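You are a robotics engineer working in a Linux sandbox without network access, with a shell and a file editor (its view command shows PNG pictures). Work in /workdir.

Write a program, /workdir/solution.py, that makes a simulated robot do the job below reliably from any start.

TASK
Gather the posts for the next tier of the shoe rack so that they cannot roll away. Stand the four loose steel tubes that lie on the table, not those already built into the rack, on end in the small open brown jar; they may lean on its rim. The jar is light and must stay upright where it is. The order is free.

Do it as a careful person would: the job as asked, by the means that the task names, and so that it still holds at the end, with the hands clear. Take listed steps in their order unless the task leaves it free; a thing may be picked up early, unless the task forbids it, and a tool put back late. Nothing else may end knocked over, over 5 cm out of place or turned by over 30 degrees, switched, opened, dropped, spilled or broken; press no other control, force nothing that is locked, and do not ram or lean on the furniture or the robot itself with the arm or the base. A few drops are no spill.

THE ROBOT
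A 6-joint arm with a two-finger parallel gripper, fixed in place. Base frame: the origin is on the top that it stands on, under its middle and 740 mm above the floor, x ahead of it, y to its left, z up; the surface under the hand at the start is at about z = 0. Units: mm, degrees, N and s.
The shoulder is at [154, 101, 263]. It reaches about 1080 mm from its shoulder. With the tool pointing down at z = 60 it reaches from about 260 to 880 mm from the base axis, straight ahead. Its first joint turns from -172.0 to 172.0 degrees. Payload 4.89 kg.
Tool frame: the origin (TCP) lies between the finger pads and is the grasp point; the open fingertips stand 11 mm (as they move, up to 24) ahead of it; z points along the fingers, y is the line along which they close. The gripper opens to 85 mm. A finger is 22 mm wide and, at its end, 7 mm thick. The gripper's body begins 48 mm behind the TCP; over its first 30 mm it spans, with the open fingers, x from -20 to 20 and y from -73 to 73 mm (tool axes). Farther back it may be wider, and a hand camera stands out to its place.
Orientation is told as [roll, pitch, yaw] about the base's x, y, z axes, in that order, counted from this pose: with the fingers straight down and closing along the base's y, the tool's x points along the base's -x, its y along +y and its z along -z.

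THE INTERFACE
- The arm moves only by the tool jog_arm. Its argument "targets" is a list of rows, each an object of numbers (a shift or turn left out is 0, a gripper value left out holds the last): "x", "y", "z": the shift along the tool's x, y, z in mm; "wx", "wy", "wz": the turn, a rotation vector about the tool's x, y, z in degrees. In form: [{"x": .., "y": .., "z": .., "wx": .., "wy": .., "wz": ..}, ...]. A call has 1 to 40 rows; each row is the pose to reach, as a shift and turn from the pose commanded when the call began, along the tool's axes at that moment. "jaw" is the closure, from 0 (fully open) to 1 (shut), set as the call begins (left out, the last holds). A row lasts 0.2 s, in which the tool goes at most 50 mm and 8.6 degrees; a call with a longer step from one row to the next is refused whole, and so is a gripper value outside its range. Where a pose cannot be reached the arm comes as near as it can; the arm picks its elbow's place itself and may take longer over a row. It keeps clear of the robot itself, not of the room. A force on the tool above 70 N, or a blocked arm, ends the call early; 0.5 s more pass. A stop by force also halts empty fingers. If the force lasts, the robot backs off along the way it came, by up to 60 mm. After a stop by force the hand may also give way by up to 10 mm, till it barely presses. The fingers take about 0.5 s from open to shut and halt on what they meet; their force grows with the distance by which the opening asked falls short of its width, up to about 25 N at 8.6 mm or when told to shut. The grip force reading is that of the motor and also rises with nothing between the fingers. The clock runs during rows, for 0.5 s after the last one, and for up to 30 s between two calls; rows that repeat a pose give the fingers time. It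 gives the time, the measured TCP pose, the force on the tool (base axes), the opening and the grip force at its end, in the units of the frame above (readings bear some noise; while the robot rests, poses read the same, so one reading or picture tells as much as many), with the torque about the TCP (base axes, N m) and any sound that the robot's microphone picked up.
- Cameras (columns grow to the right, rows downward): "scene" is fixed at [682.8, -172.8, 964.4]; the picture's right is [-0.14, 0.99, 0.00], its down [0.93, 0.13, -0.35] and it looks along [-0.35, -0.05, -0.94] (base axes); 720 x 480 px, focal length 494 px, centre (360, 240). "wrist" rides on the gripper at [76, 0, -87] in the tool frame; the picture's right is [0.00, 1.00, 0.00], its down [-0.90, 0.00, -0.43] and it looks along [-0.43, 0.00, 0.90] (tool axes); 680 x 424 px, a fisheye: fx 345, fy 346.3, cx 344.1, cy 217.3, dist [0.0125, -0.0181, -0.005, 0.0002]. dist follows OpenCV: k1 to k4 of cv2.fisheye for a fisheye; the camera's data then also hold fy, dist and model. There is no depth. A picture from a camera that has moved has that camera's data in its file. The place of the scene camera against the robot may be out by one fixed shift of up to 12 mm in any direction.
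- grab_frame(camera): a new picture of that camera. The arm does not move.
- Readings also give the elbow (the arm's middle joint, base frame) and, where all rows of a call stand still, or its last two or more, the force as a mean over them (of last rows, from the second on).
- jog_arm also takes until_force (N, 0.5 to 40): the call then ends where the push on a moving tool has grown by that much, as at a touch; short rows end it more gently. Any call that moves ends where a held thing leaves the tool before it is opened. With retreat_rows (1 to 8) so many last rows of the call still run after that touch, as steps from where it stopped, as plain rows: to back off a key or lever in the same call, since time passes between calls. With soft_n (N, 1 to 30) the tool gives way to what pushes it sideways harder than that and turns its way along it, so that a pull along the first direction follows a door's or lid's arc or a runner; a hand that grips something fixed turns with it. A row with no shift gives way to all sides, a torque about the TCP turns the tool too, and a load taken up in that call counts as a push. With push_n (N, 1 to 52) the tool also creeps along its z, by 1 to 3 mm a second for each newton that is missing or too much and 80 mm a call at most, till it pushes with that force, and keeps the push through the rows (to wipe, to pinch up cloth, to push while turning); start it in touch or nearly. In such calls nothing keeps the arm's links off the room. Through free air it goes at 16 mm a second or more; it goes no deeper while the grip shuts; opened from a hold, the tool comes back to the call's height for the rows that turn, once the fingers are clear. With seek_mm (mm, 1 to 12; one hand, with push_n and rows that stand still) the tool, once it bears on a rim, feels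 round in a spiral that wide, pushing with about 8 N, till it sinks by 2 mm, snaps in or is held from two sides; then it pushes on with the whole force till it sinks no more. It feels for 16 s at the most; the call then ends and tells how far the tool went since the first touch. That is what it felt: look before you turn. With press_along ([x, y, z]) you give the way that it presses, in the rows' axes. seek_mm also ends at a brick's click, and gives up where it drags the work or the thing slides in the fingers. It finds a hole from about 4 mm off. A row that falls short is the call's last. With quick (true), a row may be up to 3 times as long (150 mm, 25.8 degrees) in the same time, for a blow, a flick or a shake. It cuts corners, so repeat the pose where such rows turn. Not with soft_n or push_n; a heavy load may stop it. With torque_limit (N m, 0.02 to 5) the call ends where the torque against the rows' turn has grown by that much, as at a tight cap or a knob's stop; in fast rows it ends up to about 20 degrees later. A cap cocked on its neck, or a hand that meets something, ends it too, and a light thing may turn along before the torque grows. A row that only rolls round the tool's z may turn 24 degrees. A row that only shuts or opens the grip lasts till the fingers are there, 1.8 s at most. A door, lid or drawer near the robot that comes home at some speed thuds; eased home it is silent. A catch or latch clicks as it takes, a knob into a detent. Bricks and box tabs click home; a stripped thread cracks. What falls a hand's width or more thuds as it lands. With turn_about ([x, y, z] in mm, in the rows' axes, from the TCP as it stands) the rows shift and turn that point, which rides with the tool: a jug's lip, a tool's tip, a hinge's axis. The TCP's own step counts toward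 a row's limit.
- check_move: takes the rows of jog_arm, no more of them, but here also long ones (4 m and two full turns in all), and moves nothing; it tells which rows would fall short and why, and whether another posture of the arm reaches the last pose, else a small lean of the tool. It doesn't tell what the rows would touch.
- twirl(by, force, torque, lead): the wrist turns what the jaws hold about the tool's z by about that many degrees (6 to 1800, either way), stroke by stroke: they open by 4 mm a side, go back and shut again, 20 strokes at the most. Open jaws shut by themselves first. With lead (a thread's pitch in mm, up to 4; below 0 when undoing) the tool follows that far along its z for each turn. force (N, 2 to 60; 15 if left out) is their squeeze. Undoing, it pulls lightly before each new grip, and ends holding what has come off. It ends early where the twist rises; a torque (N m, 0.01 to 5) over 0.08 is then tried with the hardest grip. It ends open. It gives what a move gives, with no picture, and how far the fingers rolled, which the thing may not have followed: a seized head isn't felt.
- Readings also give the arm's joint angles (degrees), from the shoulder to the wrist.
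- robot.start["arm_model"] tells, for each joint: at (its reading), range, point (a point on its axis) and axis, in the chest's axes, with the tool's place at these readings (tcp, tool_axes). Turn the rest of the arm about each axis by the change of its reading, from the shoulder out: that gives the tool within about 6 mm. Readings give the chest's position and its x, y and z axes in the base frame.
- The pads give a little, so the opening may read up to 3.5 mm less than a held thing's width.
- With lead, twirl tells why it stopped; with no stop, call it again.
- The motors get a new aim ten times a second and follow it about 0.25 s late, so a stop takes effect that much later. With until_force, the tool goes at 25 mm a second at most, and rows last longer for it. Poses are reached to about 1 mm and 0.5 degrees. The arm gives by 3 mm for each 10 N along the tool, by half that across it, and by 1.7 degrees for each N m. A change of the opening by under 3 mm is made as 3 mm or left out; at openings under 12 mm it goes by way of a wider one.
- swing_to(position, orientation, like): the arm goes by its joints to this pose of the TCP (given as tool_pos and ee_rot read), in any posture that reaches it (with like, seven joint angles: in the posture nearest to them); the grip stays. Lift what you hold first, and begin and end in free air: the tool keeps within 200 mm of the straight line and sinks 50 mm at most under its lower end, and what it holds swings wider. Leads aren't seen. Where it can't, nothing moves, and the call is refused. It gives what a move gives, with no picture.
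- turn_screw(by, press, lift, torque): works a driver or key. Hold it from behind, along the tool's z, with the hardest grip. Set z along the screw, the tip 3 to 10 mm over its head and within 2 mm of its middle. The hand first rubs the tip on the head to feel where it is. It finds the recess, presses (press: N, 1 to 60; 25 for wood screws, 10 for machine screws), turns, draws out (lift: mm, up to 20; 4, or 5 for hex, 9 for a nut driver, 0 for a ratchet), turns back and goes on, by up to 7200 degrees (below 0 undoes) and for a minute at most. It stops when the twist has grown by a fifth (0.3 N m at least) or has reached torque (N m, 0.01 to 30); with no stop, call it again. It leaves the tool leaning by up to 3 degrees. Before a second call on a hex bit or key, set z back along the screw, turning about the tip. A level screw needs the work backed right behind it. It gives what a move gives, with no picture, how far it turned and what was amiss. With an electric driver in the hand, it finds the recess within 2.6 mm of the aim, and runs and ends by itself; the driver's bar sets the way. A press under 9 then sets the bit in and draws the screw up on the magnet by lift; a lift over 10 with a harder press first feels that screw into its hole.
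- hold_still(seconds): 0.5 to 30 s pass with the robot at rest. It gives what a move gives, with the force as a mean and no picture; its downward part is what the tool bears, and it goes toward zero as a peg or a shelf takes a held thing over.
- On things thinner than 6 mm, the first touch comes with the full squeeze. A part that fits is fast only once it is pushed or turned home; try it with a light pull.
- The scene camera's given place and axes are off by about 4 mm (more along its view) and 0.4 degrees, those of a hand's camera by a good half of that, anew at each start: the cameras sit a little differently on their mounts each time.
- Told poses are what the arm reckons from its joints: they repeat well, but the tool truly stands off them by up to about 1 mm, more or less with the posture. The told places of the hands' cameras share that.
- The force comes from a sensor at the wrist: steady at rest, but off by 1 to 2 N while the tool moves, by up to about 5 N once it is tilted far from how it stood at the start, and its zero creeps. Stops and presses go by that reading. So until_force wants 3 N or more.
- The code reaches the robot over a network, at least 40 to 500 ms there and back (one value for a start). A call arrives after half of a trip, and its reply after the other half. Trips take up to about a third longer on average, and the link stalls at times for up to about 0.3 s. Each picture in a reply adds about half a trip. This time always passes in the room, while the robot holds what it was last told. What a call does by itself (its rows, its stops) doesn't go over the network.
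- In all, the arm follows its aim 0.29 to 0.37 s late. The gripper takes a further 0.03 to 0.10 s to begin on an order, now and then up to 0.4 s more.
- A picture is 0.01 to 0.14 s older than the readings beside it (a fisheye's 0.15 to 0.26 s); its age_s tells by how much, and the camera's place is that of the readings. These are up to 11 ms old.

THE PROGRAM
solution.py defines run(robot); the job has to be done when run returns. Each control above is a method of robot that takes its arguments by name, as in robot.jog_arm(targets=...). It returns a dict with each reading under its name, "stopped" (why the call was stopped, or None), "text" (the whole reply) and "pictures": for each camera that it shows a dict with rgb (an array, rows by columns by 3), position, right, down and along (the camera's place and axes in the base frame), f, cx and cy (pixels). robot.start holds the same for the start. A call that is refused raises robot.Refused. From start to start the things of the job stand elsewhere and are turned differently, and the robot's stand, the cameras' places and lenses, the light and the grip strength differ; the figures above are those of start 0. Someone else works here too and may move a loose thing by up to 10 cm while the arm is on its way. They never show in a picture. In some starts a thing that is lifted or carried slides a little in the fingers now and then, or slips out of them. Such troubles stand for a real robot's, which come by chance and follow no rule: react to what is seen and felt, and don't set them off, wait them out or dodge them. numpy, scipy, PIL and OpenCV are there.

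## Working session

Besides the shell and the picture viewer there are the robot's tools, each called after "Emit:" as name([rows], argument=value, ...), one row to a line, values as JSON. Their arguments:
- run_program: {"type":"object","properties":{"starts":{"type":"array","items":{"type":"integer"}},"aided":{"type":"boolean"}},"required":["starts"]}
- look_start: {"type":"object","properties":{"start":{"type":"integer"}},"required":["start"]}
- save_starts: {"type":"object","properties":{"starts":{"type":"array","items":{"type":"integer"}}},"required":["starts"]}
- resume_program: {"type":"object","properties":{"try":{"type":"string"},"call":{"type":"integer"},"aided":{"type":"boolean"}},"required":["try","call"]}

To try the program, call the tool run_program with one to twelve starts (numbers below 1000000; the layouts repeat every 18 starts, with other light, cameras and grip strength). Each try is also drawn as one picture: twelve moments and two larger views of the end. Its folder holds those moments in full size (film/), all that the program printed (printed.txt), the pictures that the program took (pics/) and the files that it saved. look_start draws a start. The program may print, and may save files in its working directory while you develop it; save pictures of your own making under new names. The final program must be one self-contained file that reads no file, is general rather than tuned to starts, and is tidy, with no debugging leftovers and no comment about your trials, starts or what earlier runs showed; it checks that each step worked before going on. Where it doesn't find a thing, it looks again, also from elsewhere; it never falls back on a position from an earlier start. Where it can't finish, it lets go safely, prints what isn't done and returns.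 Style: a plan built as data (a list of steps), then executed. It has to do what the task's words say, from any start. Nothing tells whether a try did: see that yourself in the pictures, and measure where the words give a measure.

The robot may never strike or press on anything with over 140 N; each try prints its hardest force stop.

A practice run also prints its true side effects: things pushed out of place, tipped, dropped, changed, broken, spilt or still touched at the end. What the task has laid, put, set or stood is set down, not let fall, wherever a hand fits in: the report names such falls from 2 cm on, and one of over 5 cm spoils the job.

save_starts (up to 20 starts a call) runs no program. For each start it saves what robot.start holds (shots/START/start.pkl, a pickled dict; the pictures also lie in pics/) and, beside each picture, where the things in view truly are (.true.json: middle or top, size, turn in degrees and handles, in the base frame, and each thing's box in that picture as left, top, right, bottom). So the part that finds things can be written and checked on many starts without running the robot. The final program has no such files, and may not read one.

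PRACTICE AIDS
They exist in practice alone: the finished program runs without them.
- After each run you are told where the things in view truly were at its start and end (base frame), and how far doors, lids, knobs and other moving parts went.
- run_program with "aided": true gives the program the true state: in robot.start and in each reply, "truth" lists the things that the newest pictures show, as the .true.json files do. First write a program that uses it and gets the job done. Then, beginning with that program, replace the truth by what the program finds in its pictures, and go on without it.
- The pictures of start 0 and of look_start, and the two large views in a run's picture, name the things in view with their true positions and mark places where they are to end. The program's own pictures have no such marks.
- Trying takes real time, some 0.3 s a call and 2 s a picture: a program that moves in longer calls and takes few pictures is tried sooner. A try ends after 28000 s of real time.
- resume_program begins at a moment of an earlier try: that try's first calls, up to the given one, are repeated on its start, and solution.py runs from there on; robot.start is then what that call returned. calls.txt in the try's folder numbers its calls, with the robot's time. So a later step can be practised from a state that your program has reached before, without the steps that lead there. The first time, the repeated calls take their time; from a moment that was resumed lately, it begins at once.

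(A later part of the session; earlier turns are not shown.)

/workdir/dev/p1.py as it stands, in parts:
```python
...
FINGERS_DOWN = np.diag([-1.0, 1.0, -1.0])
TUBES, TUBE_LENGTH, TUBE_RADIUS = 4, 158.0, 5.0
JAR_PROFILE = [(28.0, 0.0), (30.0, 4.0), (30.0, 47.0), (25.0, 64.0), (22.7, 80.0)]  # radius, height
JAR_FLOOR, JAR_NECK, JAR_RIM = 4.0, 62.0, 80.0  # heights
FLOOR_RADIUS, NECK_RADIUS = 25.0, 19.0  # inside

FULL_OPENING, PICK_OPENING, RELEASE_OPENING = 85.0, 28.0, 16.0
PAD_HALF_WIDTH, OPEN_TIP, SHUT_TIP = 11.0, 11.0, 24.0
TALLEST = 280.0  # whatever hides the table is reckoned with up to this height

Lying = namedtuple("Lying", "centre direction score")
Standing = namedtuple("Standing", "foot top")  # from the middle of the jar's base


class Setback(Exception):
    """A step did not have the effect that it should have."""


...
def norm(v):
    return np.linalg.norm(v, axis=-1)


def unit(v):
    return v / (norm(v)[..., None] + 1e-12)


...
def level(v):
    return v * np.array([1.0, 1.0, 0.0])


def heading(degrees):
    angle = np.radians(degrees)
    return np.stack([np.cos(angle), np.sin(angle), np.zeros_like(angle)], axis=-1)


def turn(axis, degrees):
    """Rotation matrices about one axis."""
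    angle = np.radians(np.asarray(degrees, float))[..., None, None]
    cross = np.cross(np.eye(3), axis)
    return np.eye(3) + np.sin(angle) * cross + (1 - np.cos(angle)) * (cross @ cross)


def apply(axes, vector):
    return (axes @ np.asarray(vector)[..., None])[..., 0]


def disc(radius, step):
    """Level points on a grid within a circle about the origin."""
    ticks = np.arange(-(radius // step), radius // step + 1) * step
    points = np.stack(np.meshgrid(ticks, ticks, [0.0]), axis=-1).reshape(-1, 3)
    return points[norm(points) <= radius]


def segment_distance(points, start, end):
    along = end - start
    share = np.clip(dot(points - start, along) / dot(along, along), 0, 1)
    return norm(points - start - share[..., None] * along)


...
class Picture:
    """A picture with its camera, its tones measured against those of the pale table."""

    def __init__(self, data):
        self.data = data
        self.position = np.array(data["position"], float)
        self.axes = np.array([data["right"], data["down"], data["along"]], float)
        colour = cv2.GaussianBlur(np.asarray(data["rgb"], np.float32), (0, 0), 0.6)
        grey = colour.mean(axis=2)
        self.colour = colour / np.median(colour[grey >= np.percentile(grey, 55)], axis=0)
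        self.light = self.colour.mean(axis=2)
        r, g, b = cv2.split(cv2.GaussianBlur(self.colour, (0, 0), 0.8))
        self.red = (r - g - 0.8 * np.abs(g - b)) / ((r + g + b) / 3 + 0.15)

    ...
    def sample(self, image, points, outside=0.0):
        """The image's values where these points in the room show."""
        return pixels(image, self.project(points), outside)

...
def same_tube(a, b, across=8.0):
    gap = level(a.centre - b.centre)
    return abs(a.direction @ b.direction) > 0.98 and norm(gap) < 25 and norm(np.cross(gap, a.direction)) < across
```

View /workdir/start0/pics/000_scene.png

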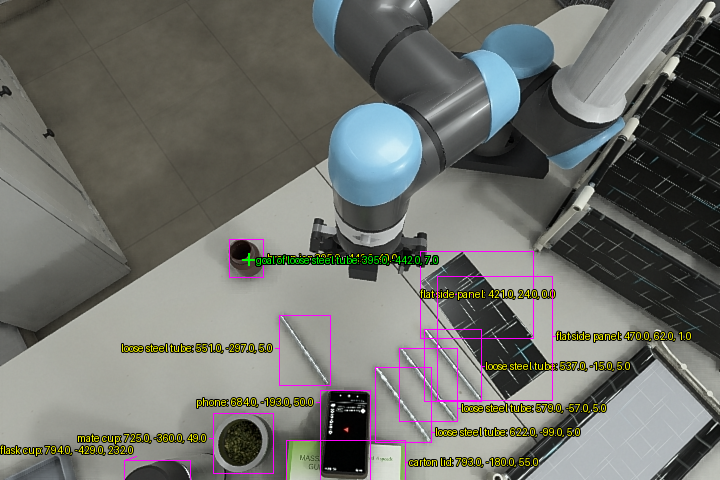

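View /workdir/start0/pics/000_wrist.png

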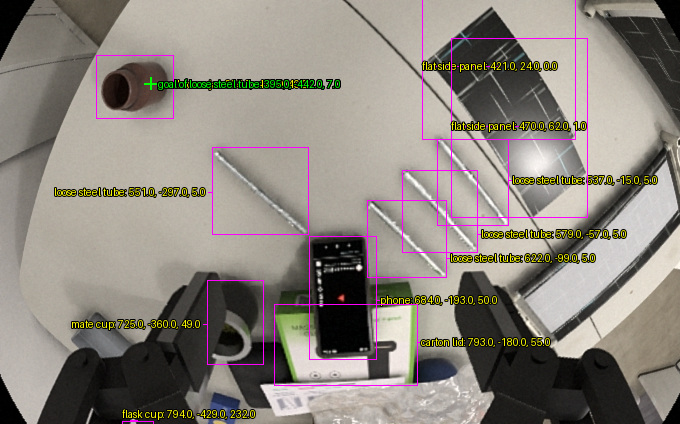

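```bash
cd /workdir/dev; cat > p2.py <<'EOF'


# ---------------------------------------------------------------- the arm's shape

ARM_AXIS = np.array([60.0, 0.0, 263.0])
UPPER_ARM, FOREARM, WRIST_SIDE, WRIST_AHEAD, HAND = 425.0, 392.0, 134.0, 100.0, 242.0
JOINT_LOW, JOINT_HIGH = np.array([[-165, -90, 10, -60, 25, -172], [165, 105, 158, 265, 155, 172]])
CAMERA_PLACE, CAMERA_TILT = np.array([76.0, 0.0, -86.0]), 25.5


def joints_for(position, axes):
    """The joint angles for poses, with the elbow up; NaN where they are out of reach."""
    wrist = position - HAND * axes[..., 2] - ARM_AXIS
    with np.errstate(invalid="ignore"):
        pan = np.degrees(np.arctan2(wrist[..., 1], wrist[..., 0]) - np.arcsin(WRIST_SIDE / norm(level(wrist))))
        axes = turn(Z, -pan) @ axes
        side = np.degrees(np.arccos(axes[..., 1, 2]))
        pitch = np.degrees(np.arctan2(-axes[..., 0, 2], -axes[..., 2, 2]))
        rolled = FINGERS_DOWN @ turn(X, side - 90) @ turn(Y, -pitch) @ axes
        roll = np.degrees(np.arctan2(rolled[..., 1, 0], rolled[..., 0, 0]))
        span = level(wrist) * 0 + apply(turn(Z, -pan), wrist) - WRIST_AHEAD * turn(Y, pitch)[..., 0]
        ahead, up = span[..., 0], span[..., 2]
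        bend = np.arccos((ahead ** 2 + up ** 2 - UPPER_ARM ** 2 - FOREARM ** 2) / (2 * UPPER_ARM * FOREARM))
    lift = np.degrees(np.arctan2(ahead, up) - np.arctan2(FOREARM * np.sin(bend), UPPER_ARM + FOREARM * np.cos(bend)))
    bend = np.degrees(bend)
    return np.stack([pan, lift, bend, lift + bend - pitch, side, roll], axis=-1)


def links(joints):
    """The elbow, the forearm's end, the wrist, the way across the arm's plane and the tool axes."""
    pan, lift, bend, nod, side, roll = np.moveaxis(joints, -1, 0)
    plane = turn(Z, pan)
    elbow = ARM_AXIS + UPPER_ARM * (plane @ turn(Y, lift))[..., 2]
    end = elbow + FOREARM * (plane @ turn(Y, lift + bend))[..., 2]
    pitched = plane @ turn(Y, lift + bend - nod)
    wrist = end + WRIST_SIDE * plane[..., 1] + WRIST_AHEAD * pitched[..., 0]
    return elbow, end, wrist, plane[..., 1], pitched @ turn(X, 90 - side) @ FINGERS_DOWN @ turn(Z, roll)


def hand_balls(opening, grip=None):
    """Balls (x, y, z, radius) that fill the hand and the tube in its grip, in tool axes."""
    half, tip = opening / 2, np.interp(opening, [10, 30, 60, FULL_OPENING], [SHUT_TIP, 23.3, 19, OPEN_TIP])
    side = [(x, half + 3.7, tip - back, 3.7) for x in (-7.5, 0, 7.5) for back in (3.5, 10, 17, 24)]
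    side += [(0, half + 5, tip - 36, 12), (0, half + 13, tip - 52, 17), (0, 44, -58, 22), (0, 38, -80, 24),
             (-40, 12, -97, 18), (-40, 12, -112, 18)]
    balls = side + [(x, -y, z, radius) for x, y, z, radius in side]
    balls += [(0, 0, -70, 24), (83, 0, -101, 22), (55, 0, -105, 20)] + [(0, 0, z, 39) for z in (-120, -155, -190)]
    if grip:
        balls += [(*grip.at(along), 7) for along in np.linspace(grip.reach - TUBE_LENGTH + 5, grip.reach - 5, 12)]
    return np.array(balls, float)


class Grip(namedtuple("Grip", "pinch lean reach")):
    """A tube in the fingers: where it is pinched (tool axes), its angle from the tool's x towards z,
    and the length from the pinch to its foot."""

    @classmethod
    def planned(cls, lean, stub):
        """The grip that fingers get whose lower corner is just off the table."""
        corner = np.array([-PAD_HALF_WIDTH, 0.0, SHUT_TIP])
        return cls(corner - (TUBE_RADIUS - TABLE_GAP) * turn(Y, -lean)[:, 2], lean, TUBE_LENGTH - stub)

    def at(self, along):
        return self.pinch + np.asarray(along)[..., None] * turn(Y, -self.lean)[..., 0]

    def pose(self, foot, footward, facing):
        """The pose that puts the tube's foot there, the hand coming at the tube along `facing`."""
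        footward, facing = np.broadcast_arrays(footward, facing)
        across = unit(np.cross(facing, footward))
        axes = np.stack([footward, across, np.cross(footward, across)], axis=-1) @ turn(Y, self.lean)
        return foot - apply(axes, self.at(self.reach)), axes


def viewing_pose(eye, target, upward):
    """The pose that puts the wrist camera at `eye` and aims it at the target, `upward` being the picture's top."""
    along, upward = np.broadcast_arrays(unit(target - eye), upward)
    right = unit(np.cross(along, upward))
    axes = np.stack([np.cross(right, along), right, along], axis=-1) @ turn(Y, CAMERA_TILT)
    return eye - apply(axes, CAMERA_PLACE), axes


def straight(start, goal, step):
    """Poses along a straight line, without its start."""
    spin = Rotation.from_matrix(start[1].T @ goal[1]).as_rotvec()
    count = int(max(norm(goal[0] - start[0]) / step, np.degrees(norm(spin)) / min(step / 3, 7))) + 1
    shares = np.linspace(0, 1, count + 1)[1:, None]
    return start[0] + shares * (goal[0] - start[0]), start[1] @ Rotation.from_rotvec(shares * spin).as_matrix()


def swing(start, goal, step):
    """Poses along an even turn of all joints, without its start; None if an end is out of reach."""
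    first, last = joints_for(*start), joints_for(*goal)
    if np.isnan(first + last).any():
        return None
    *_, wrist, _, axes = links(np.linspace(first, last, 200))
    positions = wrist + HAND * axes[..., 2]
    turns = np.degrees(Rotation.from_matrix(axes[:-1].transpose(0, 2, 1) @ axes[1:]).magnitude())
    rows = np.cumsum(np.maximum(norm(np.diff(positions, axis=0)) / step, turns / (step / 6)))
    shares = np.interp(np.linspace(0, rows[-1], int(rows[-1]) + 2)[1:], np.append(0, rows), np.linspace(0, 1, 200))
    *_, wrist, _, axes = links(first + shares[:, None] * (last - first))
    return wrist + HAND * axes[..., 2], axes


def chain(*paths):
    return tuple(np.concatenate(parts) for parts in zip(*paths))


def shifted(pose, shift):
    return pose[0] + shift, pose[1]


# ---------------------------------------------------------------- planning

BARRED = 200.0  # the cost from which a pose is not to be taken


class Room:
    """What the arm has to keep off: the table, itself, the jar with its tubes and whatever hides the table."""

    CORNER, CELL = np.array([-500.0, -1000.0, 10.0]), np.array([10.0, 10.0, 20.0])
    SHAPE = (165, 201, 19)

    def __init__(self):
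        self.jar, self.standing, self.distance = None, [], None

    def carve(self, pictures):
        """Space counts as free where a picture shows the bare table behind it."""
        cells = self.CORNER + self.CELL * np.moveaxis(np.indices(self.SHAPE), 0, -1)
        filled = cells[..., 2] < TALLEST
        if self.jar is not None:
            filled &= norm(level(cells - self.jar)) > 48
        for picture in pictures:
            filled[filled] = picture.sample(picture.bare, cells[filled]) < 0.9
        self.distance = ndimage.distance_transform_edt(~np.logical_and.accumulate(filled, axis=2), self.CELL)

    def jar_gap(self, centres, radii):
        """The least gap between these balls and the jar or a tube in it."""
        if self.jar is None:
            return np.full(centres.shape[:-2], np.inf)
        centres = centres - self.jar
        gaps = np.hypot(np.maximum(norm(level(centres)) - JAR_RADIUS, 0), np.maximum(centres[..., 2] - JAR_RIM, 0))
        for tube in self.standing:
            gaps = np.minimum(gaps, segment_distance(centres, *tube) - TUBE_RADIUS)
        return (gaps - radii).min(axis=-1)

    def cost(self, pose, balls, margin=12.0):
        """How ill these poses suit. Space that may be filled weighs the more the lower it lies."""
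        position, axes = pose
        joints = joints_for(position, axes)
        reachable = np.all((joints > JOINT_LOW) & (joints < JOINT_HIGH), axis=-1)
        elbow, end, wrist, across, _ = (part[..., None, :] for part in links(np.nan_to_num(joints)))
        hand, radii = position[..., None, :] + balls[:, :3] @ np.swapaxes(axes, -1, -2), balls[:, 3]
        limbs = [(level(ARM_AXIS), ARM_AXIS, 90), (elbow, end, 52),
                 (ARM_AXIS + WRIST_SIDE * across, elbow + WRIST_SIDE * across, 68)]
        own = np.min([segment_distance(hand, start, stop) - width - radii for start, stop, width in limbs], axis=0)
        arm = np.concatenate([wrist, end + WRIST_SIDE * across, end, (2 * end + elbow) / 3, elbow], axis=-2)
        centres, radii = np.concatenate([hand, arm], axis=-2), np.append(radii, [62] * 5)
        cells = np.moveaxis((centres - self.CORNER) / self.CELL, -1, 0)
        overlap = np.maximum(radii + 12 - ndimage.map_coordinates(self.distance, cells, order=1, mode="nearest"), 0)
        bottoms = centres[..., 2] - radii
        unsure = np.sum(overlap * np.exp(-np.maximum(bottoms, 0) / 80) * np.minimum(radii / 20, 1) ** 2, axis=-1)
        barred = ~reachable | (own.min(axis=-1) < 5) | (bottoms.min(axis=-1) < -4)
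        near_jar = 20 * np.maximum(margin - self.jar_gap(centres, radii), 0)
        return BARRED * (5 * barred + 0.5 * np.tanh(unsure / BARRED)) + near_jar

    def route(self, start, goal, balls, step):
        """Up, across and down again, no higher than needed."""
        options = []
        for height in range(100, 521, 35):
            first, last = (shifted(pose, max(height - pose[0][2], 0) * Z) for pose in (start, goal))
            across = swing(first, last, step)
            if across:
                path = chain(straight(start, first, step), across, straight(last, goal, step))
                worst = self.cost(path, balls, margin=-10).max()
                options.append((self.cost(across, balls, margin=30).max() + height / 1000 + worst * (worst > BARRED), path))
        if not options:
            raise Setback("the arm finds no way there")
        return min(options, key=lambda option: option[0])[1]


def plan_pick(room, tube):
    """The best (cost, grip, pose) to pinch a lying tube: which end, how far from it, and the hand's lean."""
    options = []
    for rank, (lean, stub) in enumerate(GRIPS):
        grip = Grip.planned(lean, stub)
        for footward in (tube.direction, -tube.direction):
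            pinch = level(tube.centre) + TUBE_RADIUS * Z + (stub - TUBE_LENGTH / 2) * footward
            for skew in (0, 5, -5, 10, -10):
                along = turn(Z, skew) @ footward
                pose = grip.pose(pinch + grip.reach * along, along, -Z)
                descent = straight(shifted(pose, HOVER * Z), pose, HOVER / 2.5)
                cost = room.cost(descent, hand_balls(PICK_OPENING)).max() + 2 * rank + abs(skew)
                options.append((cost, grip, pose))
    return min(options, key=lambda option: option[0])


class Line(namedtuple("Line", "foot rim")):
    """Lines into the jar, by where they meet its floor and its mouth (from the middle of its base)."""

    def at(self, height):
        return self.foot + (self.rim - self.foot) * (height - JAR_FLOOR) / (JAR_RIM - JAR_FLOOR)

    def towards(self, other, share):
        return Line(self.foot + share * (other.foot - self.foot), self.rim + share * (other.rim - self.rim))

    def pick(self, index):
        return Line(self.foot[index], self.rim[index])

    def pose(self, jar, grip, facing, height):
        return grip.pose(jar + self.at(height), unit(self.foot - self.rim), facing)

    def gap(self, standing):
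        """The room that a tube on each line has to the jar's wall and to the standing tubes."""
        neck = np.maximum(norm(level(self.rim)), norm(level(self.at(JAR_NECK))))
        gaps = np.minimum(NECK_RADIUS - neck, FLOOR_RADIUS - norm(level(self.foot))) - TUBE_RADIUS
        for foot, top in standing:
            apart = segment_distance(np.zeros(3), self.at(foot[2]) - foot, self.at(top[2]) - top + 1e-6)
            gaps = np.minimum(gaps, apart * unit(top - foot)[2] - 2 * TUBE_RADIUS)
        return gaps


def gauge_pose(room, grip, entry, facing, back=GAUGE_BACK, height=GAUGE_HEIGHT):
    """The pose in front of the jar from which the camera sees the tube's foot against it."""
    return grip.pose(room.jar - back * facing + height * Z, unit(entry.foot - entry.rim), facing)


def facing_costs(room, grip, entry, facings):
    """How ill each way of facing the jar suits the arm, from gauging a tube to setting it down."""
    poses = [gauge_pose(room, grip, entry, facings), gauge_pose(room, grip, entry, facings, LOOK_BACK, CLEAR_HEIGHT)]
    poses += [entry.pose(room.jar, grip, facings, height) for height in (CLEAR_HEIGHT, JAR_RIM, JAR_FLOOR)]
    poses.append(shifted(poses[-1], -RETREAT * poses[-1][1][..., 2]))
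    costs = [room.cost(pose, hand_balls(RELEASE_OPENING), margin=-10) for pose in poses]
    twist = np.abs(np.nan_to_num(joints_for(*poses[-2]))[:, 4:] - [90, 0])
    return np.max(costs, axis=0) + twist @ [0.02, 0.002]


def plan_insertion(room, grip):
    """(entry, rest, facing): the freest line into the jar, the line beside the other tubes on which
    this one is left, all leaning the same way, and the way that the hand faces meanwhile."""
    facings = heading(np.arange(0, 360, 10.0))
    if room.standing:
        lean = unit(level(sum(top - foot for foot, top in room.standing)))
    else:
        costs = facing_costs(room, grip, Line(JAR_FLOOR * Z, JAR_RIM * Z), facings)
        lean = facings[np.argmin(ndimage.gaussian_filter1d(np.minimum(costs, BARRED), 3.5, mode="wrap"))]
    rims, feet = disc(NECK_RADIUS - TUBE_RADIUS, 1.0), disc(FLOOR_RADIUS - TUBE_RADIUS, 1.5)
    lines = Line(*np.broadcast_arrays(feet + JAR_FLOOR * Z, rims[:, None] + JAR_RIM * Z))
    gaps = lines.gap(room.standing)
    askew = norm(level(lines.rim - lines.foot) - REST_SLANT * lean)
    best = np.unravel_index(np.argmax(gaps - 0.1 * askew), gaps.shape)
    entry, snug = lines.pick(best), min(REST_GAP, gaps[best])
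    passing = np.min([entry.towards(lines, share).gap(room.standing) for share in (0.3, 0.55, 0.8)], axis=0)
    costs = np.where((gaps >= snug) & (passing >= snug - 0.7), 0.6 * askew - lines.rim @ lean, np.inf)
    rows = np.argsort(costs.min(axis=1))[:80]
    chosen = rows[:, None], costs[rows].argmin(axis=1)[:, None]
    rests = lines.pick(chosen)
    stages = [(rests, RELEASE_OPENING), (entry.towards(rests, 0.5), 10), (entry, 10)]
    crowding = 0
    for line, opening in stages:
        (position, axes), balls = line.pose(room.jar, grip, facings, JAR_FLOOR), hand_balls(opening)
        centres = position[..., None, :] + balls[:, :3] @ np.swapaxes(axes, -1, -2)
        crowding = np.maximum(crowding, FINGER_GAP - room.jar_gap(centres, balls[:, 3]))
    costs = costs[chosen] + 3 * crowding + facing_costs(room, grip, entry, facings) - 2 * facings @ lean
    row, column = np.unravel_index(np.argmin(costs), costs.shape)
    if costs[row, column] > BARRED:
        raise Setback("the hand has no room over the jar")
    return entry, rests.pick((row, 0)), facings[column]
EOF
sed -i 's/span = level(wrist) \* 0 + apply/span = apply/' p2.py
python - <<'EOF'
s=open('/workdir/dev/p1.py').read()
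s=s.replace('''JAR_FLOOR, JAR_NECK, JAR_RIM = 4.0, 62.0, 80.0  # heights
''','''JAR_RADIUS = 30.0
JAR_FLOOR, JAR_NECK, JAR_RIM = 4.0, 62.0, 80.0  # heights
''').replace('''TALLEST = 280.0  # whatever hides the table is reckoned with up to this height
''','''TALLEST = 280.0  # whatever hides the table is reckoned with up to this height

GRIPS = [(45.0, 40.0), (35.0, 42.0), (45.0, 27.0), (45.0, 52.0), (25.0, 48.0)]  # lean, stub; the best first
TABLE_GAP, HOVER = 0.6, 110.0  # of the fingers over the table: as they pinch, and for the last look
GAUGE_BACK, GAUGE_HEIGHT = 70.0, 96.0  # of a held tube's foot: before the jar's middle, over the table
LOOK_BACK, CLEAR_HEIGHT = 130.0, 178.0  # the same for the look before that; clear of standing tubes
REST_SLANT = 11.5  # by which a resting tube leans between the jar's floor and its rim
REST_GAP, FINGER_GAP, RETREAT = 1.5, 2.5, 50.0
''')
open('/workdir/dev/p1.py','w').write(s)
EOF
cat > p3.py <<'EOF'


# ---------------------------------------------------------------- acting

class Arm:
    """The robot's controls in terms of poses."""

    def __init__(self, robot):
        self.robot, self.camera_shift = robot, np.zeros(3)
        self.read(robot.start)

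    def read(self, reply):
        self.reply, self.opening = reply, reply["opening"]
        axes = Rotation.from_euler("xyz", reply["ee_rot"], degrees=True).as_matrix() @ FINGERS_DOWN
        self.pose = np.array(reply["tool_pos"], float), axes

    def jog(self, positions, axes, **options):
        position, own = self.pose
        spins = Rotation.from_matrix(own.T @ axes).as_rotvec(degrees=True)
        rows = np.hstack([(positions - position) @ own, spins]).tolist()
        try:
            self.read(self.robot.jog_arm(targets=[dict(zip(("x", "y", "z", "wx", "wy", "wz"), row)) for row in rows],
                                         **options))
        except self.robot.Refused as refusal:
            raise Setback(f"a move was refused: {refusal}") from refusal

    def follow(self, path, touch=None):
        """Go along a path and settle. With `touch` (N), tell whether a touch ended it."""
        path = chain(path, *[(path[0][-1:], path[1][-1:])] * 2)
        for first in range(0, len(path[0]), 22):
            positions, axes = (part[first:first + 22] for part in path)
            self.jog(positions, axes, **({"until_force": touch} if touch else {}))
            stopped = self.reply["stopped"]
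            if touch and stopped and "as much as was asked" in stopped:
                return True
            if stopped or norm(self.pose[0] - positions[-1]) > 12:
                raise Setback(f"a move ended early: {stopped or 'it fell short'}")
        return False

    def move(self, pose, step, touch=None):
        return self.follow(straight(self.pose, pose, step), touch)

    def shift(self, shift, step, touch=None):
        return self.move(shifted(self.pose, shift), step, touch)

    def open_to(self, opening):
        if abs(opening - self.opening) > 2:
            self.read(self.robot.jog_arm(targets=[{}] * 5, jaw=1 - opening / FULL_OPENING))

    def look(self, camera="wrist"):
        self.read(self.robot.grab_frame(camera=camera))
        return Picture(self.reply["pictures"][camera], self.camera_shift * (camera == "wrist"))


class Job:
    """The steps of the job; each checks its effect and raises Setback if that is missing."""

    def __init__(self, robot):
        self.arm, self.room = Arm(robot), Room()
        self.start_pictures = {name: Picture(data) for name, data in robot.start["pictures"].items()}
        self.room.carve([self.start_pictures["wrist"]])
        self.lying, self.grip = [], None

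    def travel(self, goal):
        balls = hand_balls(self.arm.opening, self.grip)
        self.arm.follow(self.room.route(self.arm.pose, goal, balls, 26 if self.grip else 42))

    def view(self, eye, target):
        """A picture from about that place, or from higher up if the arm has no room; None if it is out of reach."""
        rises = np.arange(0, 161, 40.0)[:, None]
        poses = viewing_pose(eye + rises[..., None] * Z, target, heading(np.arange(0, 360, 15.0)))
        effort = np.nan_to_num(np.abs(joints_for(*poses) - joints_for(*self.arm.pose))).sum(axis=-1)
        costs = self.room.cost(poses, hand_balls(self.arm.opening), margin=25) + rises / 200 + effort / 1000
        best = np.unravel_index(np.argmin(costs), costs.shape)
        if costs[best] > BARRED:
            return None
        self.travel((poses[0][best], poses[1][best]))
        return self.arm.look()

    def survey(self):
        """Find the jar and the lying tubes, and map what stands about them."""
        self.arm.open_to(FULL_OPENING)
        places = self.places()
        middle = (np.min(places, axis=0) + np.max(places, axis=0)) / 2
        around = list(middle + 230 * heading(np.arange(0, 360, 60.0)))
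        seen, pictures = [], []
        for place in places + around:
            if all(norm(level(place - other)) > 110 for other in seen):
                seen.append(place)
                pictures.append(self.view(level(place) + 440 * Z, level(0.7 * place + 0.3 * middle)))
        pictures = [picture for picture in pictures if picture]
        self.find_things(pictures)
        self.room.carve(pictures)

    def approach(self):
        """Hover over the next tube and find it exactly."""
        tube = min(self.lying, key=lambda tube: plan_pick(self.room, tube)[0] // 50 + norm(tube.centre - self.room.jar) / 1000)
        for _ in range(3):
            cost, grip, pose = plan_pick(self.room, tube)
            if cost > BARRED:
                raise Setback("the hand has no room at the tube")
            footward = pose[1] @ unit(grip.at(1) - grip.pinch)
            self.travel(shifted(pose, HOVER * Z - 35 * footward))
            tube = self.refit(self.arm.look(), tube)
            cost, self.planned_grip, self.pick_pose = plan_pick(self.room, tube)
            if cost < BARRED and norm(self.pick_pose[0] - pose[0]) < 30:
                self.tube = tube
                return
        raise Setback("the tube does not stay where it was seen")

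    def grasp(self):
        """Feel for the table on both sides of the tube, pinch it and lift it."""
        arm = self.arm
        arm.open_to(PICK_OPENING)
        arm.move(shifted(self.pick_pose, 70 * Z), 20)
        if arm.move(shifted(self.pick_pose, 5 * Z), 4, touch=5):
            raise Setback("the fingers met something over the table")
        arm.move(shifted(self.pick_pose, -5 * Z), 0.8, touch=3)
        self.note("touch")
        arm.shift((TABLE_GAP + 0.5) * Z, 1)
        self.pick_pose = arm.pose
        arm.open_to(0)
        if not 6 < arm.opening < 13:
            raise Setback("the fingers did not close on a tube")
        self.grip = self.planned_grip
        self.lying = [tube for tube in self.lying if not same_tube(tube, self.tube, 20)]
        self.note("closed")
        arm.shift(40 * Z, 8)
        self.check_held()

    def check_held(self):
        if self.arm.opening < 5:
            self.grip = None
            raise Setback("the tube slipped out of the fingers")

    def carry(self):
        """Turn the tube upright on the way to the jar, and see that the jar is still there."""
        for _ in range(3):
            self.entry, self.rest, self.facing = plan_insertion(self.room, self.grip)
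            self.travel(gauge_pose(self.room, self.grip, self.entry, self.facing, LOOK_BACK, CLEAR_HEIGHT))
            self.check_held()
            if self.jar_in_place(self.arm.look()):
                return
        raise Setback("the jar does not stay where it was seen")

    def gauge(self):
        """Measure how the tube sits in the fingers."""
        for _ in range(4):
            self.arm.move(gauge_pose(self.room, self.grip, self.entry, self.facing), 15)
            self.check_held()
            before = self.grip
            self.measure_grip(self.arm.look())
            if norm(self.grip.at(self.grip.reach) - before.at(before.reach)) < 6:
                return
        raise Setback("the tube keeps shifting in the fingers")

    def on_line(self, line, height):
        return line.pose(self.room.jar, self.grip, self.facing, height)

    def insert(self):
        """Lower the tube to the jar's floor and bring it up to the rim or to the other tubes."""
        arm = self.arm
        clear = CLEAR_HEIGHT if self.room.standing else GAUGE_HEIGHT
        arm.move(gauge_pose(self.room, self.grip, self.entry, self.facing, height=clear), 15)
        arm.move(self.on_line(self.entry, clear), 15)
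        self.note("above")
        if arm.move(self.on_line(self.entry, JAR_FLOOR + 8), 2.5, touch=4):
            raise Setback("the tube met something on its way in")
        self.note("in")
        arm.move(self.on_line(self.rest, JAR_FLOOR + 6), 1.5, touch=4)
        if not arm.move(self.on_line(self.rest, JAR_FLOOR - 14), 0.8, touch=3):
            raise Setback("the tube did not reach the jar's floor")
        self.note("floor")

    def release(self):
        """Let go, and draw the fingers back from the tubes."""
        arm = self.arm
        arm.open_to(RELEASE_OPENING)
        self.grip = None
        foot = self.rest.foot
        self.room.standing.append(Standing(foot, foot + TUBE_LENGTH * unit(self.rest.rim - foot)))
        arm.shift(-RETREAT * arm.pose[1][:, 2], 5)
        arm.shift(60 * Z, 20)

    def inspect(self):
        """Look into the jar from above and see how its tubes stand."""
        self.arm.open_to(FULL_OPENING)
        jar = self.room.jar
        eyes = [jar + 340 * Z + 85 * way for way in heading(np.arange(0, 360, 72.0))] + [jar + 340 * Z]
        pictures = [self.view(eye, jar + 120 * Z) for eye in eyes]
        self.find_standing([picture for picture in pictures if picture])
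EOF
python - <<'EOF'
s=open('/workdir/dev/p1.py').read()
s=s.replace('''    def __init__(self, data):
        self.data = data
        self.position = np.array(data["position"], float)
        self.axes = np.array([data["right"], data["down"], data["along"]], float)
''','''    def __init__(self, data, shift=np.zeros(3)):
        self.data = data
        self.axes = np.array([data["right"], data["down"], data["along"]], float)
        self.position = data["position"] + shift @ self.axes
''')
open('/workdir/dev/p1.py','w').write(s)
EOF
cat > aid1.py <<'EOF'


# ---- dev: truth in place of perception
import pickle
np.set_printoptions(precision=1, suppress=True, legacy='1.25')
LOG=[]
_look=Arm.look
def look(self,camera='wrist'):
    p=_look(self,camera); T=[t for t in self.reply.get('truth',[]) if 'loose' in t['name'] or 'jar' in t['name']]
    j=self.job; p.truth=T
    LOG.append(dict(step=j.step,n=j.n,camera=camera,time=self.reply['time'],position=p.data['position'],pose=self.pose,opening=self.opening,truth=T,grip=j.grip and tuple(j.grip),jar=j.room.jar,standing=[tuple(s) for s in j.room.standing]))
    return p
Arm.look=look
def tl(t):
    y=np.radians(t['yaw']); return Lying(np.array(t['centre']),np.array([-np.sin(y),np.cos(y),0]),1)
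class Aided(Job):
    def note(s,tag):
        r=s.arm.reply
        if tag=='touch': s.msg+=f" touch{s.arm.pose[0][2]-s.pick_pose[0][2]:.1f}/{r['contact_force'][2]:.0f}N"
        if tag=='closed':
            s.g0=s.grip; p,R=s.arm.pose; s.mid0=R.T@(s.tube.centre-p); s.msg+=f" g{s.grip.lean:.0f}/{s.grip.reach:.0f} o{s.arm.opening:.0f}"
        if tag in('above','in','floor'):
            pic=s.arm.look(); s.held(pic,tag)
        if tag=='floor': p,R=s.arm.pose; s.msg+=f" z{(p+R@s.grip.at(s.grip.reach))[2]:.1f}"
    def held(s,pic,tag):
        p,R=s.arm.pose; e=p+R@s.mid0; L=[t for t in pic.truth if 'loose' in t['name']]
        if not L: return None
        t=min(L,key=lambda t:norm(t['centre']-e)); m=R.T@(t['centre']-p); d=turn(Y,-s.g0.lean).T@(m-s.mid0)
        s.msg+=f" {tag}[{d[0]:.0f},{d[1]:.0f},{d[2]:.0f}]"; return m,t
    def places(s):
        if s.room.jar is None: s.take(s.arm.robot.start['truth'])
        return [s.room.jar]+[t.centre for t in s.lying]
    def take(s,T):
        for t in T:
            if 'jar' in t['name']: s.room.jar=level(np.array(t['centre']))
        s.lying=[]
        for t in T:
            if 'loose' in t['name'] and t['tilt']>75 and not any(same_tube(tl(t),o) for o in s.lying): s.lying.append(tl(t))
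    def find_things(s,pics): s.take(sum([p.truth for p in pics],[]))
    def refit(s,pic,tube):
        t=min([tl(t) for t in pic.truth if 'loose' in t['name']],key=lambda t:norm(t.centre-tube.centre))
        if norm(t.centre-tube.centre)>2: s.msg+=f' MOVED {tube.centre}->{t.centre}'
        return t
    def jar_in_place(s,pic):
        s.held(pic,'look')
        J=[level(np.array(t['centre'])) for t in pic.truth if 'jar' in t['name']]
        if not J: J=[level(np.array(t['centre'])) for t in s.arm.look('scene').truth if 'jar' in t['name']]
        d=norm(J[0]-s.room.jar); s.room.jar=J[0]
        if d>2: s.msg+=f' JARMOVED {d:.0f}'
        return d<8
    def measure_grip(s,pic):
        m,t=s.held(pic,'gauge'); p,R=s.arm.pose
        leans=s.grip.lean+np.arange(-15,15,.1); D=turn(Y,-leans)[...,0]
        tilt=np.degrees(np.arccos(-(D@R.T)[:,2])); off=norm(np.cross((m-s.grip.pinch)*[1,0,1],D))
        k=np.argmin(((tilt-t['tilt'])/.5)**2+(off/.7)**2)
        s.grip=Grip(s.grip.pinch,leans[k],(m-s.grip.pinch)@D[k]+79); s.msg+=f'({s.grip.lean:.1f})'
    def find_standing(s,pics):
        T=pics[-1].truth; J=[t for t in T if 'jar' in t['name']][0]; j=level(np.array(J['centre']))
        s.msg+=f" jar{(j-s.room.jar)[:2]}t{J['tilt']}"; s.room.jar=j
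        for f,t in s.room.standing:
            c=j+(f+t)/2; x=min([x for x in T if 'loose' in x['name']],key=lambda x:norm(x['centre']-c)); s.msg+=f" ({norm(x['centre']-c):.0f},{x['tilt']})"
def run(robot):
    job=Aided(robot); job.arm.job=job
    try:
        for job.n in range(4):
            job.msg=f'{job.n}:'
            for job.step in (['survey'] if job.n==0 else [])+'approach grasp carry gauge insert release inspect'.split():
                getattr(job,job.step)()
            print(job.msg)
    except Setback as e:
        print(job.msg,'SETBACK',job.step,e,job.arm.reply['text'][:300])
    pickle.dump(LOG,open('log.pkl','wb'))
EOF
cat p1.py p2.py p3.py > lib.py; cat lib.py aid1.py > ../solution.py
cat > t3.py <<'EOF'
import sys,json,pickle,time; sys.path.insert(0,'/workdir/dev'); from lib import *
np.set_printoptions(precision=1,suppress=True,legacy='1.25')
q=np.array([[-42.7,-6.5,113.0,106.6,90.0,-42.7],[20,10,100,60,70,130]]); *_,w,_,R=links(q); p=w+HAND*R[...,2]; print(p,joints_for(p,R))
for s in map(int,sys.argv[1:]):
    d=pickle.load(open(f'/workdir/shots/{s}/start.pkl','rb'))
    T=sum([json.load(open(f'/workdir/shots/{s}/pics/000_{c}.true.json'))['things'] for c in ('scene','wrist')],[])
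    room=Room(); room.jar=level(np.array([t for t in T if 'jar' in t['name']][0]['centre'])); t0=time.time()
    room.carve([Picture(d['pictures'][c]) for c in ('scene','wrist')]); line=f'{s} {time.time()-t0:.1f}s'
    for t in {tuple(t['centre']):t for t in T if 'loose' in t['name']}.values():
        y=np.radians(t['yaw']); c,g,pose=plan_pick(room,Lying(np.array(t['centre']),np.array([-np.sin(y),np.cos(y),0]),1)); line+=f' {c:.0f}:{g.lean:.0f}/{g.reach:.0f}'
    line+=f' {time.time()-t0:.1f}s'
    g=Grip.planned(45,40)
    for k in range(4):
        e,r,f=plan_insertion(room,g)
        if k==0: n=unit(level(r.rim-r.foot)); M=np.array([n,np.cross(Z,n)])
        line+=f' | {e.gap(room.standing):.1f} {M@r.rim}{M@r.foot} {np.degrees(np.arctan2(*(M@f)[::-1])):.0f}'
        room.standing.append(Standing(r.foot,r.foot+158*unit(r.rim-r.foot)))
    print(line,f'{time.time()-t0:.1f}s')
EOF
python t3.py 0 1 5 6 9 11 14
```

```text
[[ 465.5 -191.9  332.1]
 [ 298.1  317.3  324.7]] [[-42.7  -6.5 113.  106.6  90.  -42.7]
 [ 20.   10.  100.   60.   70.  130. ]]
0 0.3s 18:35/116 8:35/116 7:45/118 5:35/116 0.4s | 14.0 [12.2  2. ][0.8 2. ] -17 | 5.8 [ 7.5 -9.8][-3.9 -9.8] 33 | 5.0 [ 3.8 11.4][-8.1 11.2] -17 | 4.0 [-3.9 -6. ][-15.2  -6.5] 3 1.8s
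1 0.2s 14:45/118 0:45/118 1:45/118 2:45/118 0.4s | 14.0 [12.2  2. ][0.8 2. ] -7 | 5.8 [ 7.5 -9.8][-3.9 -9.8] 33 | 5.0 [ 3.8 11.4][-8.1 11.2] -17 | 4.0 [-3.9 -6. ][-15.2  -6.5] 3 1.7s
5 0.2s 8:35/116 2:35/116 2:45/118 2:45/118 0.4s | 14.0 [12.2  1. ][1.2 1. ] 9 | 5.5 [ 6.9 -9.9][ -3.1 -10.4] 29 | 5.2 [ 3.3 11.8][-7.4 11.4] -11 | 4.1 [-4.8 -5.2][-15.4  -4.9] 9 1.8s
6 0.2s 24:45/118 0:45/118 0:45/118 33:25/110 0.4s | 14.0 [12.3  1.5][0.2 1.5] 23 | 5.2 [ 6.8 -9.9][ -4.3 -10. ] 23 | 4.9 [ 4.5 11.5][-7.6 11.5] -17 | 4.0 [-3.5 -3.6][-14.   -2.8] 3 1.8s
9 0.2s 6:45/118 0:45/118 6:45/131 6:35/116 0.4s | 14.0 [12.1  1.3][0.7 1.3] -9 | 5.3 [ 7.2 -9.7][-3.7 -9.9] 31 | 5.2 [ 4.9 11. ][-5.6 11.6] -19 | 4.6 [-4.2 -5.7][-15.   -5.5] 11 1.7s
11 0.2s 6:45/118 0:45/118 1:45/118 3:45/118 0.4s | 14.0 [12.3  1.5][0.2 1.5] 13 | 5.2 [ 6.8 -9.9][ -4.3 -10. ] 73 | 4.9 [ 4.5 11.5][-7.6 11.5] -47 | 4.0 [-3.5 -3.6][-14.   -2.8] 3 1.7s
14 0.2s 0:45/118 0:45/118 6:45/131 6:35/116 0.3s | 14.0 [12.2 -1. ][ 1.2 -1. ] -9 | 5.5 [6.9 9.9][-3.1 10.4] -29 | 5.2 [  5.3 -10.9][ -6.5 -10.2] 21 | 4.1 [-4.5  2.4][-15.2   2.8] 1 1.7s
```

Emit:
run_program(starts=[0,3,5], aided=true)

```text
start 0: the program crashed; ended at 3 s after 2 calls; force stops 0; side effects: none; picture: runs/007_start0/film.png
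truly, at the start (base frame, mm): loose steel tube middle [537.0, -15.0, 5.0], turned -45.0 degrees; brown jar middle [395.0, -442.0, 40.0], turned 168.0 degrees; loose steel tube middle [579.0, -57.0, 5.0], turned -45.0 degrees; loose steel tube middle [622.0, -99.0, 5.0], turned -45.0 degrees; loose steel tube middle [551.0, -297.0, 5.0], turned -45.0 degrees; phone middle [684.0, -193.0, 50.0], turned -84.0 degrees; flat side panel middle [421.0, 24.0, 0.0], its own corners [[305.0, -10.0, 0.0], [383.0, -91.0, 0.0], [538.0, 59.0, 0.0], [460.0, 139.0, 0.0]], 100% lying open; flask cup middle [794.0, -429.0, 232.0], turned -25.0 degrees; flat side panel middle [470.0, 62.0, 1.0], its own corners [[353.0, 32.0, 1.0], [427.0, -51.0, 1.0], [588.0, 91.0, 0.0], [514.0, 175.0, 0.0]], 100% lying open; mate cup middle [725.0, -360.0, 49.0], turned -45.0 degrees; carton lid middle [793.0, -180.0, 55.0], turned to -0.0 degrees (shut 0.0, open 170.0)
truly, at the end (base frame, mm): loose steel tube middle [537.0, -15.0, 5.0], turned -45.0 degrees; brown jar middle [395.0, -442.0, 40.0], turned 168.0 degrees; loose steel tube middle [579.0, -57.0, 5.0], turned -45.0 degrees; loose steel tube middle [622.0, -99.0, 5.0], turned -45.0 degrees; loose steel tube middle [551.0, -297.0, 5.0], turned -45.0 degrees; flask cup middle [794.0, -429.0, 232.0], turned -25.0 degrees; mate cup middle [725.0, -360.0, 49.0], turned -45.0 degrees; vacuum flask middle [794.0, -429.0, 118.0], turned -25.0 degrees; phone middle [684.0, -193.0, 50.0], turned -84.0 degrees
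truly, parts that move: carton lid turns from 0 (shut) to 170 (open) degrees: -0 at the start, -0 to -0 on the way, -0 at the end
Traceback (most recent call last):
  File "solution.py", line 813, in run
    getattr(job,job.step)()
    ~~~~~~~~~~~~~~~~~~~~~^^
  File "solution.py", line 644, in survey
    pictures.append(self.view(level(place) + 440 * Z, level(0.7 * place + 0.3 * middle)))
                    ~~~~~~~~~^^^^^^^^^^^^^^^^^^^^^^^^^^^^^^^^^^^^^^^^^^^^^^^^^^^^^^^^^^^
  File "solution.py", line 632, in view
    return self.arm.look()
           ~~~~~~~~~~~~~^^
  File "solution.py", line 754, in look
    p=_look(self,camera); T=[t for t in self.reply.get('truth',[]) if 'loose' in t['name'] or 'jar' in t['name']]
  File "solution.py", line 605, in look
    self.read(self.robot.grab_frame(camera=camera))
    ~~~~~~~~~^^^^^^^^^^^^^^^^^^^^^^^^^^^^^^^^^^^^^^
  File "solution.py", line 567, in read
    self.reply, self.opening = reply, reply["opening"]
                                      ~~~~~^^^^^^^^^^^
KeyError: 'opening'

start 3: the program crashed; ended at 3 s after 2 calls; force stops 0; side effects: none; picture: runs/007_start3/film.png
truly, at the start (base frame, mm): loose steel tube middle [537.0, -15.0, 5.0], turned -45.0 degrees; brown jar middle [245.0, -358.0, 40.0], turned 73.0 degrees; loose steel tube middle [579.0, -57.0, 5.0], turned -45.0 degrees; loose steel tube middle [622.0, -100.0, 5.0], turned -45.0 degrees; loose steel tube middle [551.0, -298.0, 5.0], turned -45.0 degrees
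truly, at the end (base frame, mm): loose steel tube middle [537.0, -15.0, 5.0], turned -45.0 degrees; brown jar middle [245.0, -358.0, 40.0], turned 73.0 degrees; loose steel tube middle [579.0, -57.0, 5.0], turned -45.0 degrees; loose steel tube middle [622.0, -100.0, 5.0], turned -45.0 degrees; loose steel tube middle [551.0, -298.0, 5.0], turned -45.0 degrees
Traceback (most recent call last):
  File "solution.py", line 813, in run
    getattr(job,job.step)()
    ~~~~~~~~~~~~~~~~~~~~~^^
  File "solution.py", line 644, in survey
    pictures.append(self.view(level(place) + 440 * Z, level(0.7 * place + 0.3 * middle)))
                    ~~~~~~~~~^^^^^^^^^^^^^^^^^^^^^^^^^^^^^^^^^^^^^^^^^^^^^^^^^^^^^^^^^^^
  File "solution.py", line 632, in view
    return self.arm.look()
           ~~~~~~~~~~~~~^^
  File "solution.py", line 754, in look
    p=_look(self,camera); T=[t for t in self.reply.get('truth',[]) if 'loose' in t['name'] or 'jar' in t['name']]
  File "solution.py", line 605, in look
    self.read(self.robot.grab_frame(camera=camera))
    ~~~~~~~~~^^^^^^^^^^^^^^^^^^^^^^^^^^^^^^^^^^^^^^
  File "solution.py", line 567, in read
    self.reply, self.opening = reply, reply["opening"]
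                                      ~~~~~^^^^^^^^^^^
KeyError: 'opening'

start 5: the program crashed; ended at 4 s after 2 calls; force stops 0; side effects: none; picture: runs/007_start5/film.png
truly, at the start (base frame, mm): loose steel tube middle [501.0, 21.0, 5.0], turned -45.0 degrees; brown jar middle [462.0, -165.0, 40.0], turned 7.0 degrees; loose steel tube middle [544.0, -22.0, 5.0], turned -45.0 degrees; loose steel tube middle [586.0, -64.0, 5.0], turned -45.0 degrees; loose steel tube middle [516.0, -262.0, 5.0], turned -45.0 degrees; phone middle [648.0, -157.0, 50.0], turned -84.0 degrees; flask cup middle [759.0, -394.0, 232.0], turned -25.0 degrees; carton lid middle [757.0, -145.0, 55.0], turned to -0.0 degrees (shut 0.0, open 170.0); mate cup middle [690.0, -324.0, 49.0], turned -45.0 degrees; green carton middle [757.0, -145.0, 27.0], turned -84.0 degrees; flat side panel middle [386.0, 60.0, 0.0], its own corners [[270.0, 25.0, 0.0], [348.0, -55.0, 0.0], [502.0, 94.0, 0.0], [424.0, 175.0, 0.0]], 100% lying open; vacuum flask middle [759.0, -394.0, 118.0], turned -25.0 degrees; flat side panel middle [435.0, 97.0, 1.0], its own corners [[317.0, 68.0, 1.0], [391.0, -16.0, 1.0], [552.0, 126.0, 0.0], [478.0, 210.0, 0.0]], 100% lying open
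truly, at the end (base frame, mm): loose steel tube middle [501.0, 21.0, 5.0], turned -45.0 degrees; brown jar middle [462.0, -165.0, 40.0], turned 7.0 degrees; loose steel tube middle [544.0, -22.0, 5.0], turned -45.0 degrees; loose steel tube middle [586.0, -64.0, 5.0], turned -45.0 degrees; loose steel tube middle [516.0, -262.0, 5.0], turned -45.0 degrees; phone middle [648.0, -157.0, 50.0], turned -84.0 degrees; flask cup middle [759.0, -394.0, 232.0], turned -25.0 degrees; mate cup middle [690.0, -324.0, 49.0], turned -45.0 degrees; carton lid middle [757.0, -145.0, 55.0], turned to -0.0 degrees (shut 0.0, open 170.0); green carton middle [757.0, -145.0, 27.0], turned -84.0 degrees; flat side panel middle [386.0, 60.0, 0.0], its own corners [[270.0, 25.0, 0.0], [348.0, -55.0, 0.0], [502.0, 94.0, 0.0], [424.0, 175.0, 0.0]], 100% lying open; vacuum flask middle [759.0, -394.0, 118.0], turned -25.0 degrees; flat side panel middle [435.0, 97.0, 1.0], its own corners [[317.0, 68.0, 1.0], [391.0, -16.0, 1.0], [552.0, 126.0, 0.0], [478.0, 210.0, 0.0]], 100% lying open
truly, parts that move: carton lid turns from 0 (shut) to 170 (open) degrees: -0 at the start, -0 to -0 on the way, -0 at the end
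Traceback (most recent call last):
  File "solution.py", line 813, in run
    getattr(job,job.step)()
    ~~~~~~~~~~~~~~~~~~~~~^^
  File "solution.py", line 644, in survey
    pictures.append(self.view(level(place) + 440 * Z, level(0.7 * place + 0.3 * middle)))
                    ~~~~~~~~~^^^^^^^^^^^^^^^^^^^^^^^^^^^^^^^^^^^^^^^^^^^^^^^^^^^^^^^^^^^
  File "solution.py", line 632, in view
    return self.arm.look()
           ~~~~~~~~~~~~~^^
  File "solution.py", line 754, in look
    p=_look(self,camera); T=[t for t in self.reply.get('truth',[]) if 'loose' in t['name'] or 'jar' in t['name']]
  File "solution.py", line 605, in look
    self.read(self.robot.grab_frame(camera=camera))
    ~~~~~~~~~^^^^^^^^^^^^^^^^^^^^^^^^^^^^^^^^^^^^^^
  File "solution.py", line 567, in read
    self.reply, self.opening = reply, reply["opening"]
                                      ~~~~~^^^^^^^^^^^
KeyError: 'opening'
```

```bash
cd /workdir/dev; python - <<'EOF'
s=open('p3.py').read()
s=s.replace('''        self.read(self.robot.grab_frame(camera=camera))
        return Picture(self.reply["pictures"][camera], self.camera_shift * (camera == "wrist"))
''','''        data = self.robot.grab_frame(camera=camera)["pictures"][camera]
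        return Picture(data, self.camera_shift * (camera == "wrist"))
''')
open('p3.py','w').write(s)
s=open('aid1.py').read()
s=s.replace('''    p=_look(self,camera); T=[t for t in self.reply.get('truth',[])''','''    r=self.robot.grab_frame(camera=camera); p=Picture(r['pictures'][camera],self.camera_shift*(camera=='wrist')); T=[t for t in r.get('truth',[])''')
open('aid1.py','w').write(s)
EOF
cat p1.py p2.py p3.py > lib.py; cat lib.py aid1.py > ../solution.py
```

```text
(no output)
```

Emit:
run_program(starts=[5], aided=true)

```text
start 5: the program ran to its end; ended at 84 s after 39 calls; force stops 0; side effects: tube is still touched; picture: runs/008_start5/film.png
truly, at the start (base frame, mm): loose steel tube middle [501.0, 21.0, 5.0], turned -45.0 degrees; brown jar middle [462.0, -165.0, 40.0], turned 7.0 degrees; loose steel tube middle [544.0, -22.0, 5.0], turned -45.0 degrees; loose steel tube middle [586.0, -64.0, 5.0], turned -45.0 degrees; loose steel tube middle [516.0, -262.0, 5.0], turned -45.0 degrees; phone middle [648.0, -157.0, 50.0], turned -84.0 degrees; flask cup middle [759.0, -394.0, 232.0], turned -25.0 degrees; carton lid middle [757.0, -145.0, 55.0], turned to -0.0 degrees (shut 0.0, open 170.0); mate cup middle [690.0, -324.0, 49.0], turned -45.0 degrees; green carton middle [757.0, -145.0, 27.0], turned -84.0 degrees; flat side panel middle [386.0, 60.0, 0.0], its own corners [[270.0, 25.0, 0.0], [348.0, -55.0, 0.0], [502.0, 94.0, 0.0], [424.0, 175.0, 0.0]], 100% lying open; vacuum flask middle [759.0, -394.0, 118.0], turned -25.0 degrees; flat side panel middle [435.0, 97.0, 1.0], its own corners [[317.0, 68.0, 1.0], [391.0, -16.0, 1.0], [552.0, 126.0, 0.0], [478.0, 210.0, 0.0]], 100% lying open
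truly, at the end (base frame, mm): loose steel tube middle [501.0, 21.0, 5.0], turned -45.0 degrees; brown jar middle [462.0, -165.0, 40.0], turned 7.0 degrees; loose steel tube middle [544.0, -22.0, 5.0], turned -45.0 degrees; loose steel tube middle [586.0, -64.0, 5.0], turned -45.0 degrees; loose steel tube middle [507.0, -127.0, 175.0], turned -54.0 degrees; phone middle [648.0, -157.0, 50.0], turned -84.0 degrees; carton lid middle [757.0, -145.0, 55.0], turned to -0.0 degrees (shut 0.0, open 170.0); green carton middle [757.0, -145.0, 27.0], turned -84.0 degrees; flat side panel middle [386.0, 60.0, 0.0], its own corners [[270.0, 25.0, 0.0], [348.0, -55.0, 0.0], [502.0, 94.0, 0.0], [424.0, 175.0, 0.0]], 100% lying open; flat side panel middle [435.0, 97.0, 1.0], its own corners [[317.0, 68.0, 1.0], [391.0, -16.0, 1.0], [552.0, 126.0, 0.0], [478.0, 210.0, 0.0]], 100% lying open; mate cup middle [690.0, -324.0, 49.0], turned -45.0 degrees; vacuum flask middle [759.0, -394.0, 118.0], turned -25.0 degrees; blue tub middle [887.0, 7.0, 37.0], turned -45.0 degrees; clear plastic bag middle [936.0, -44.0, 73.0], its own corners [[806.0, 33.0, 64.0], [905.0, -216.0, 60.0], [1087.0, -160.0, 92.0], [968.0, 141.0, 60.0]], 90% lying open
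truly, parts that move: carton lid turns from 0 (shut) to 170 (open) degrees: -0 at the start, -0 to -0 on the way, -0 at the end; drill chuck turns from 0 (shut) to 360 (open) degrees: -0 at the start, -0 to -0 on the way, -0 at the end; clutch ring turns from -80 (shut) to 80 (open) degrees: -0 at the start, -0 to -0 on the way, -0 at the end
0: touch-0.7/-1N g45/118 o10 look[-0,-0,1] gauge[0,-1,0](30.0) gauge[0,-0,0](44.9) gauge[-0,-1,1](29.9) gauge[-0,-0,1](44.8) SETBACK gauge the tube keeps shifting in the fingers time: 83.5
tool_pos: [532.4, -105.6, 216.3]
ee_rot: [-0.4, -60.1, -139.6]
contact_force: [0.3, 1.0, 2.0]
mean force: [-0.02, 0.87, 2.45]
wrist_torque: [0.1, -0.19, 0.08]
opening: 9.9
gripper_force: 38.2
joint angles: [-9.6, 31.8, 0.0, 91.0, 74.3, 131.3, 149.5]
elbow: [281.9, -30.1, 624.1]
joints all
```

```bash
cd /workdir/dev; sed -i "s/((tilt-t\['tilt'\])/((tilt-min(t['tilt'],180-t['tilt']))/" aid1.py; cat lib.py aid1.py > ../solution.py; ls ../runs/008_start5/pics/*.png | xargs -n1 basename | tr '\n' ' '; cat > mont.py <<'EOF'
import sys,cv2,numpy as np
def mont(ims,cols,out='/workdir/pics/a.png',scale=1):
    h=max(i.shape[0] for i in ims); w=max(i.shape[1] for i in ims)
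    ims=[np.pad(i,((0,h-i.shape[0]),(0,w-i.shape[1]),(0,0))) for i in ims]
    while len(ims)%cols: ims.append(np.zeros_like(ims[0]))
    M=np.vstack([np.hstack(ims[i:i+cols]) for i in range(0,len(ims),cols)])
    cv2.imwrite(out,cv2.resize(M,None,fx=scale,fy=scale,interpolation=cv2.INTER_AREA if scale<1 else cv2.INTER_CUBIC))
if __name__=='__main__': mont([cv2.imread(f) for f in sys.argv[2:]],int(sys.argv[1]))
EOF
cd ../runs/008_start5/pics; python /workdir/dev/mont.py 2 $(ls *wrist.png | tail -6 | head -4)
```

```text
000_scene.png 000_wrist.png 002_wrist.png 005_wrist.png 007_wrist.png 010_wrist.png 012_wrist.png 015_wrist.png 017_wrist.png 020_wrist.png 022_wrist.png 026_wrist.png 040_wrist.png 043_wrist.png 045_wrist.png 048_wrist.png 050_wrist.png 
```

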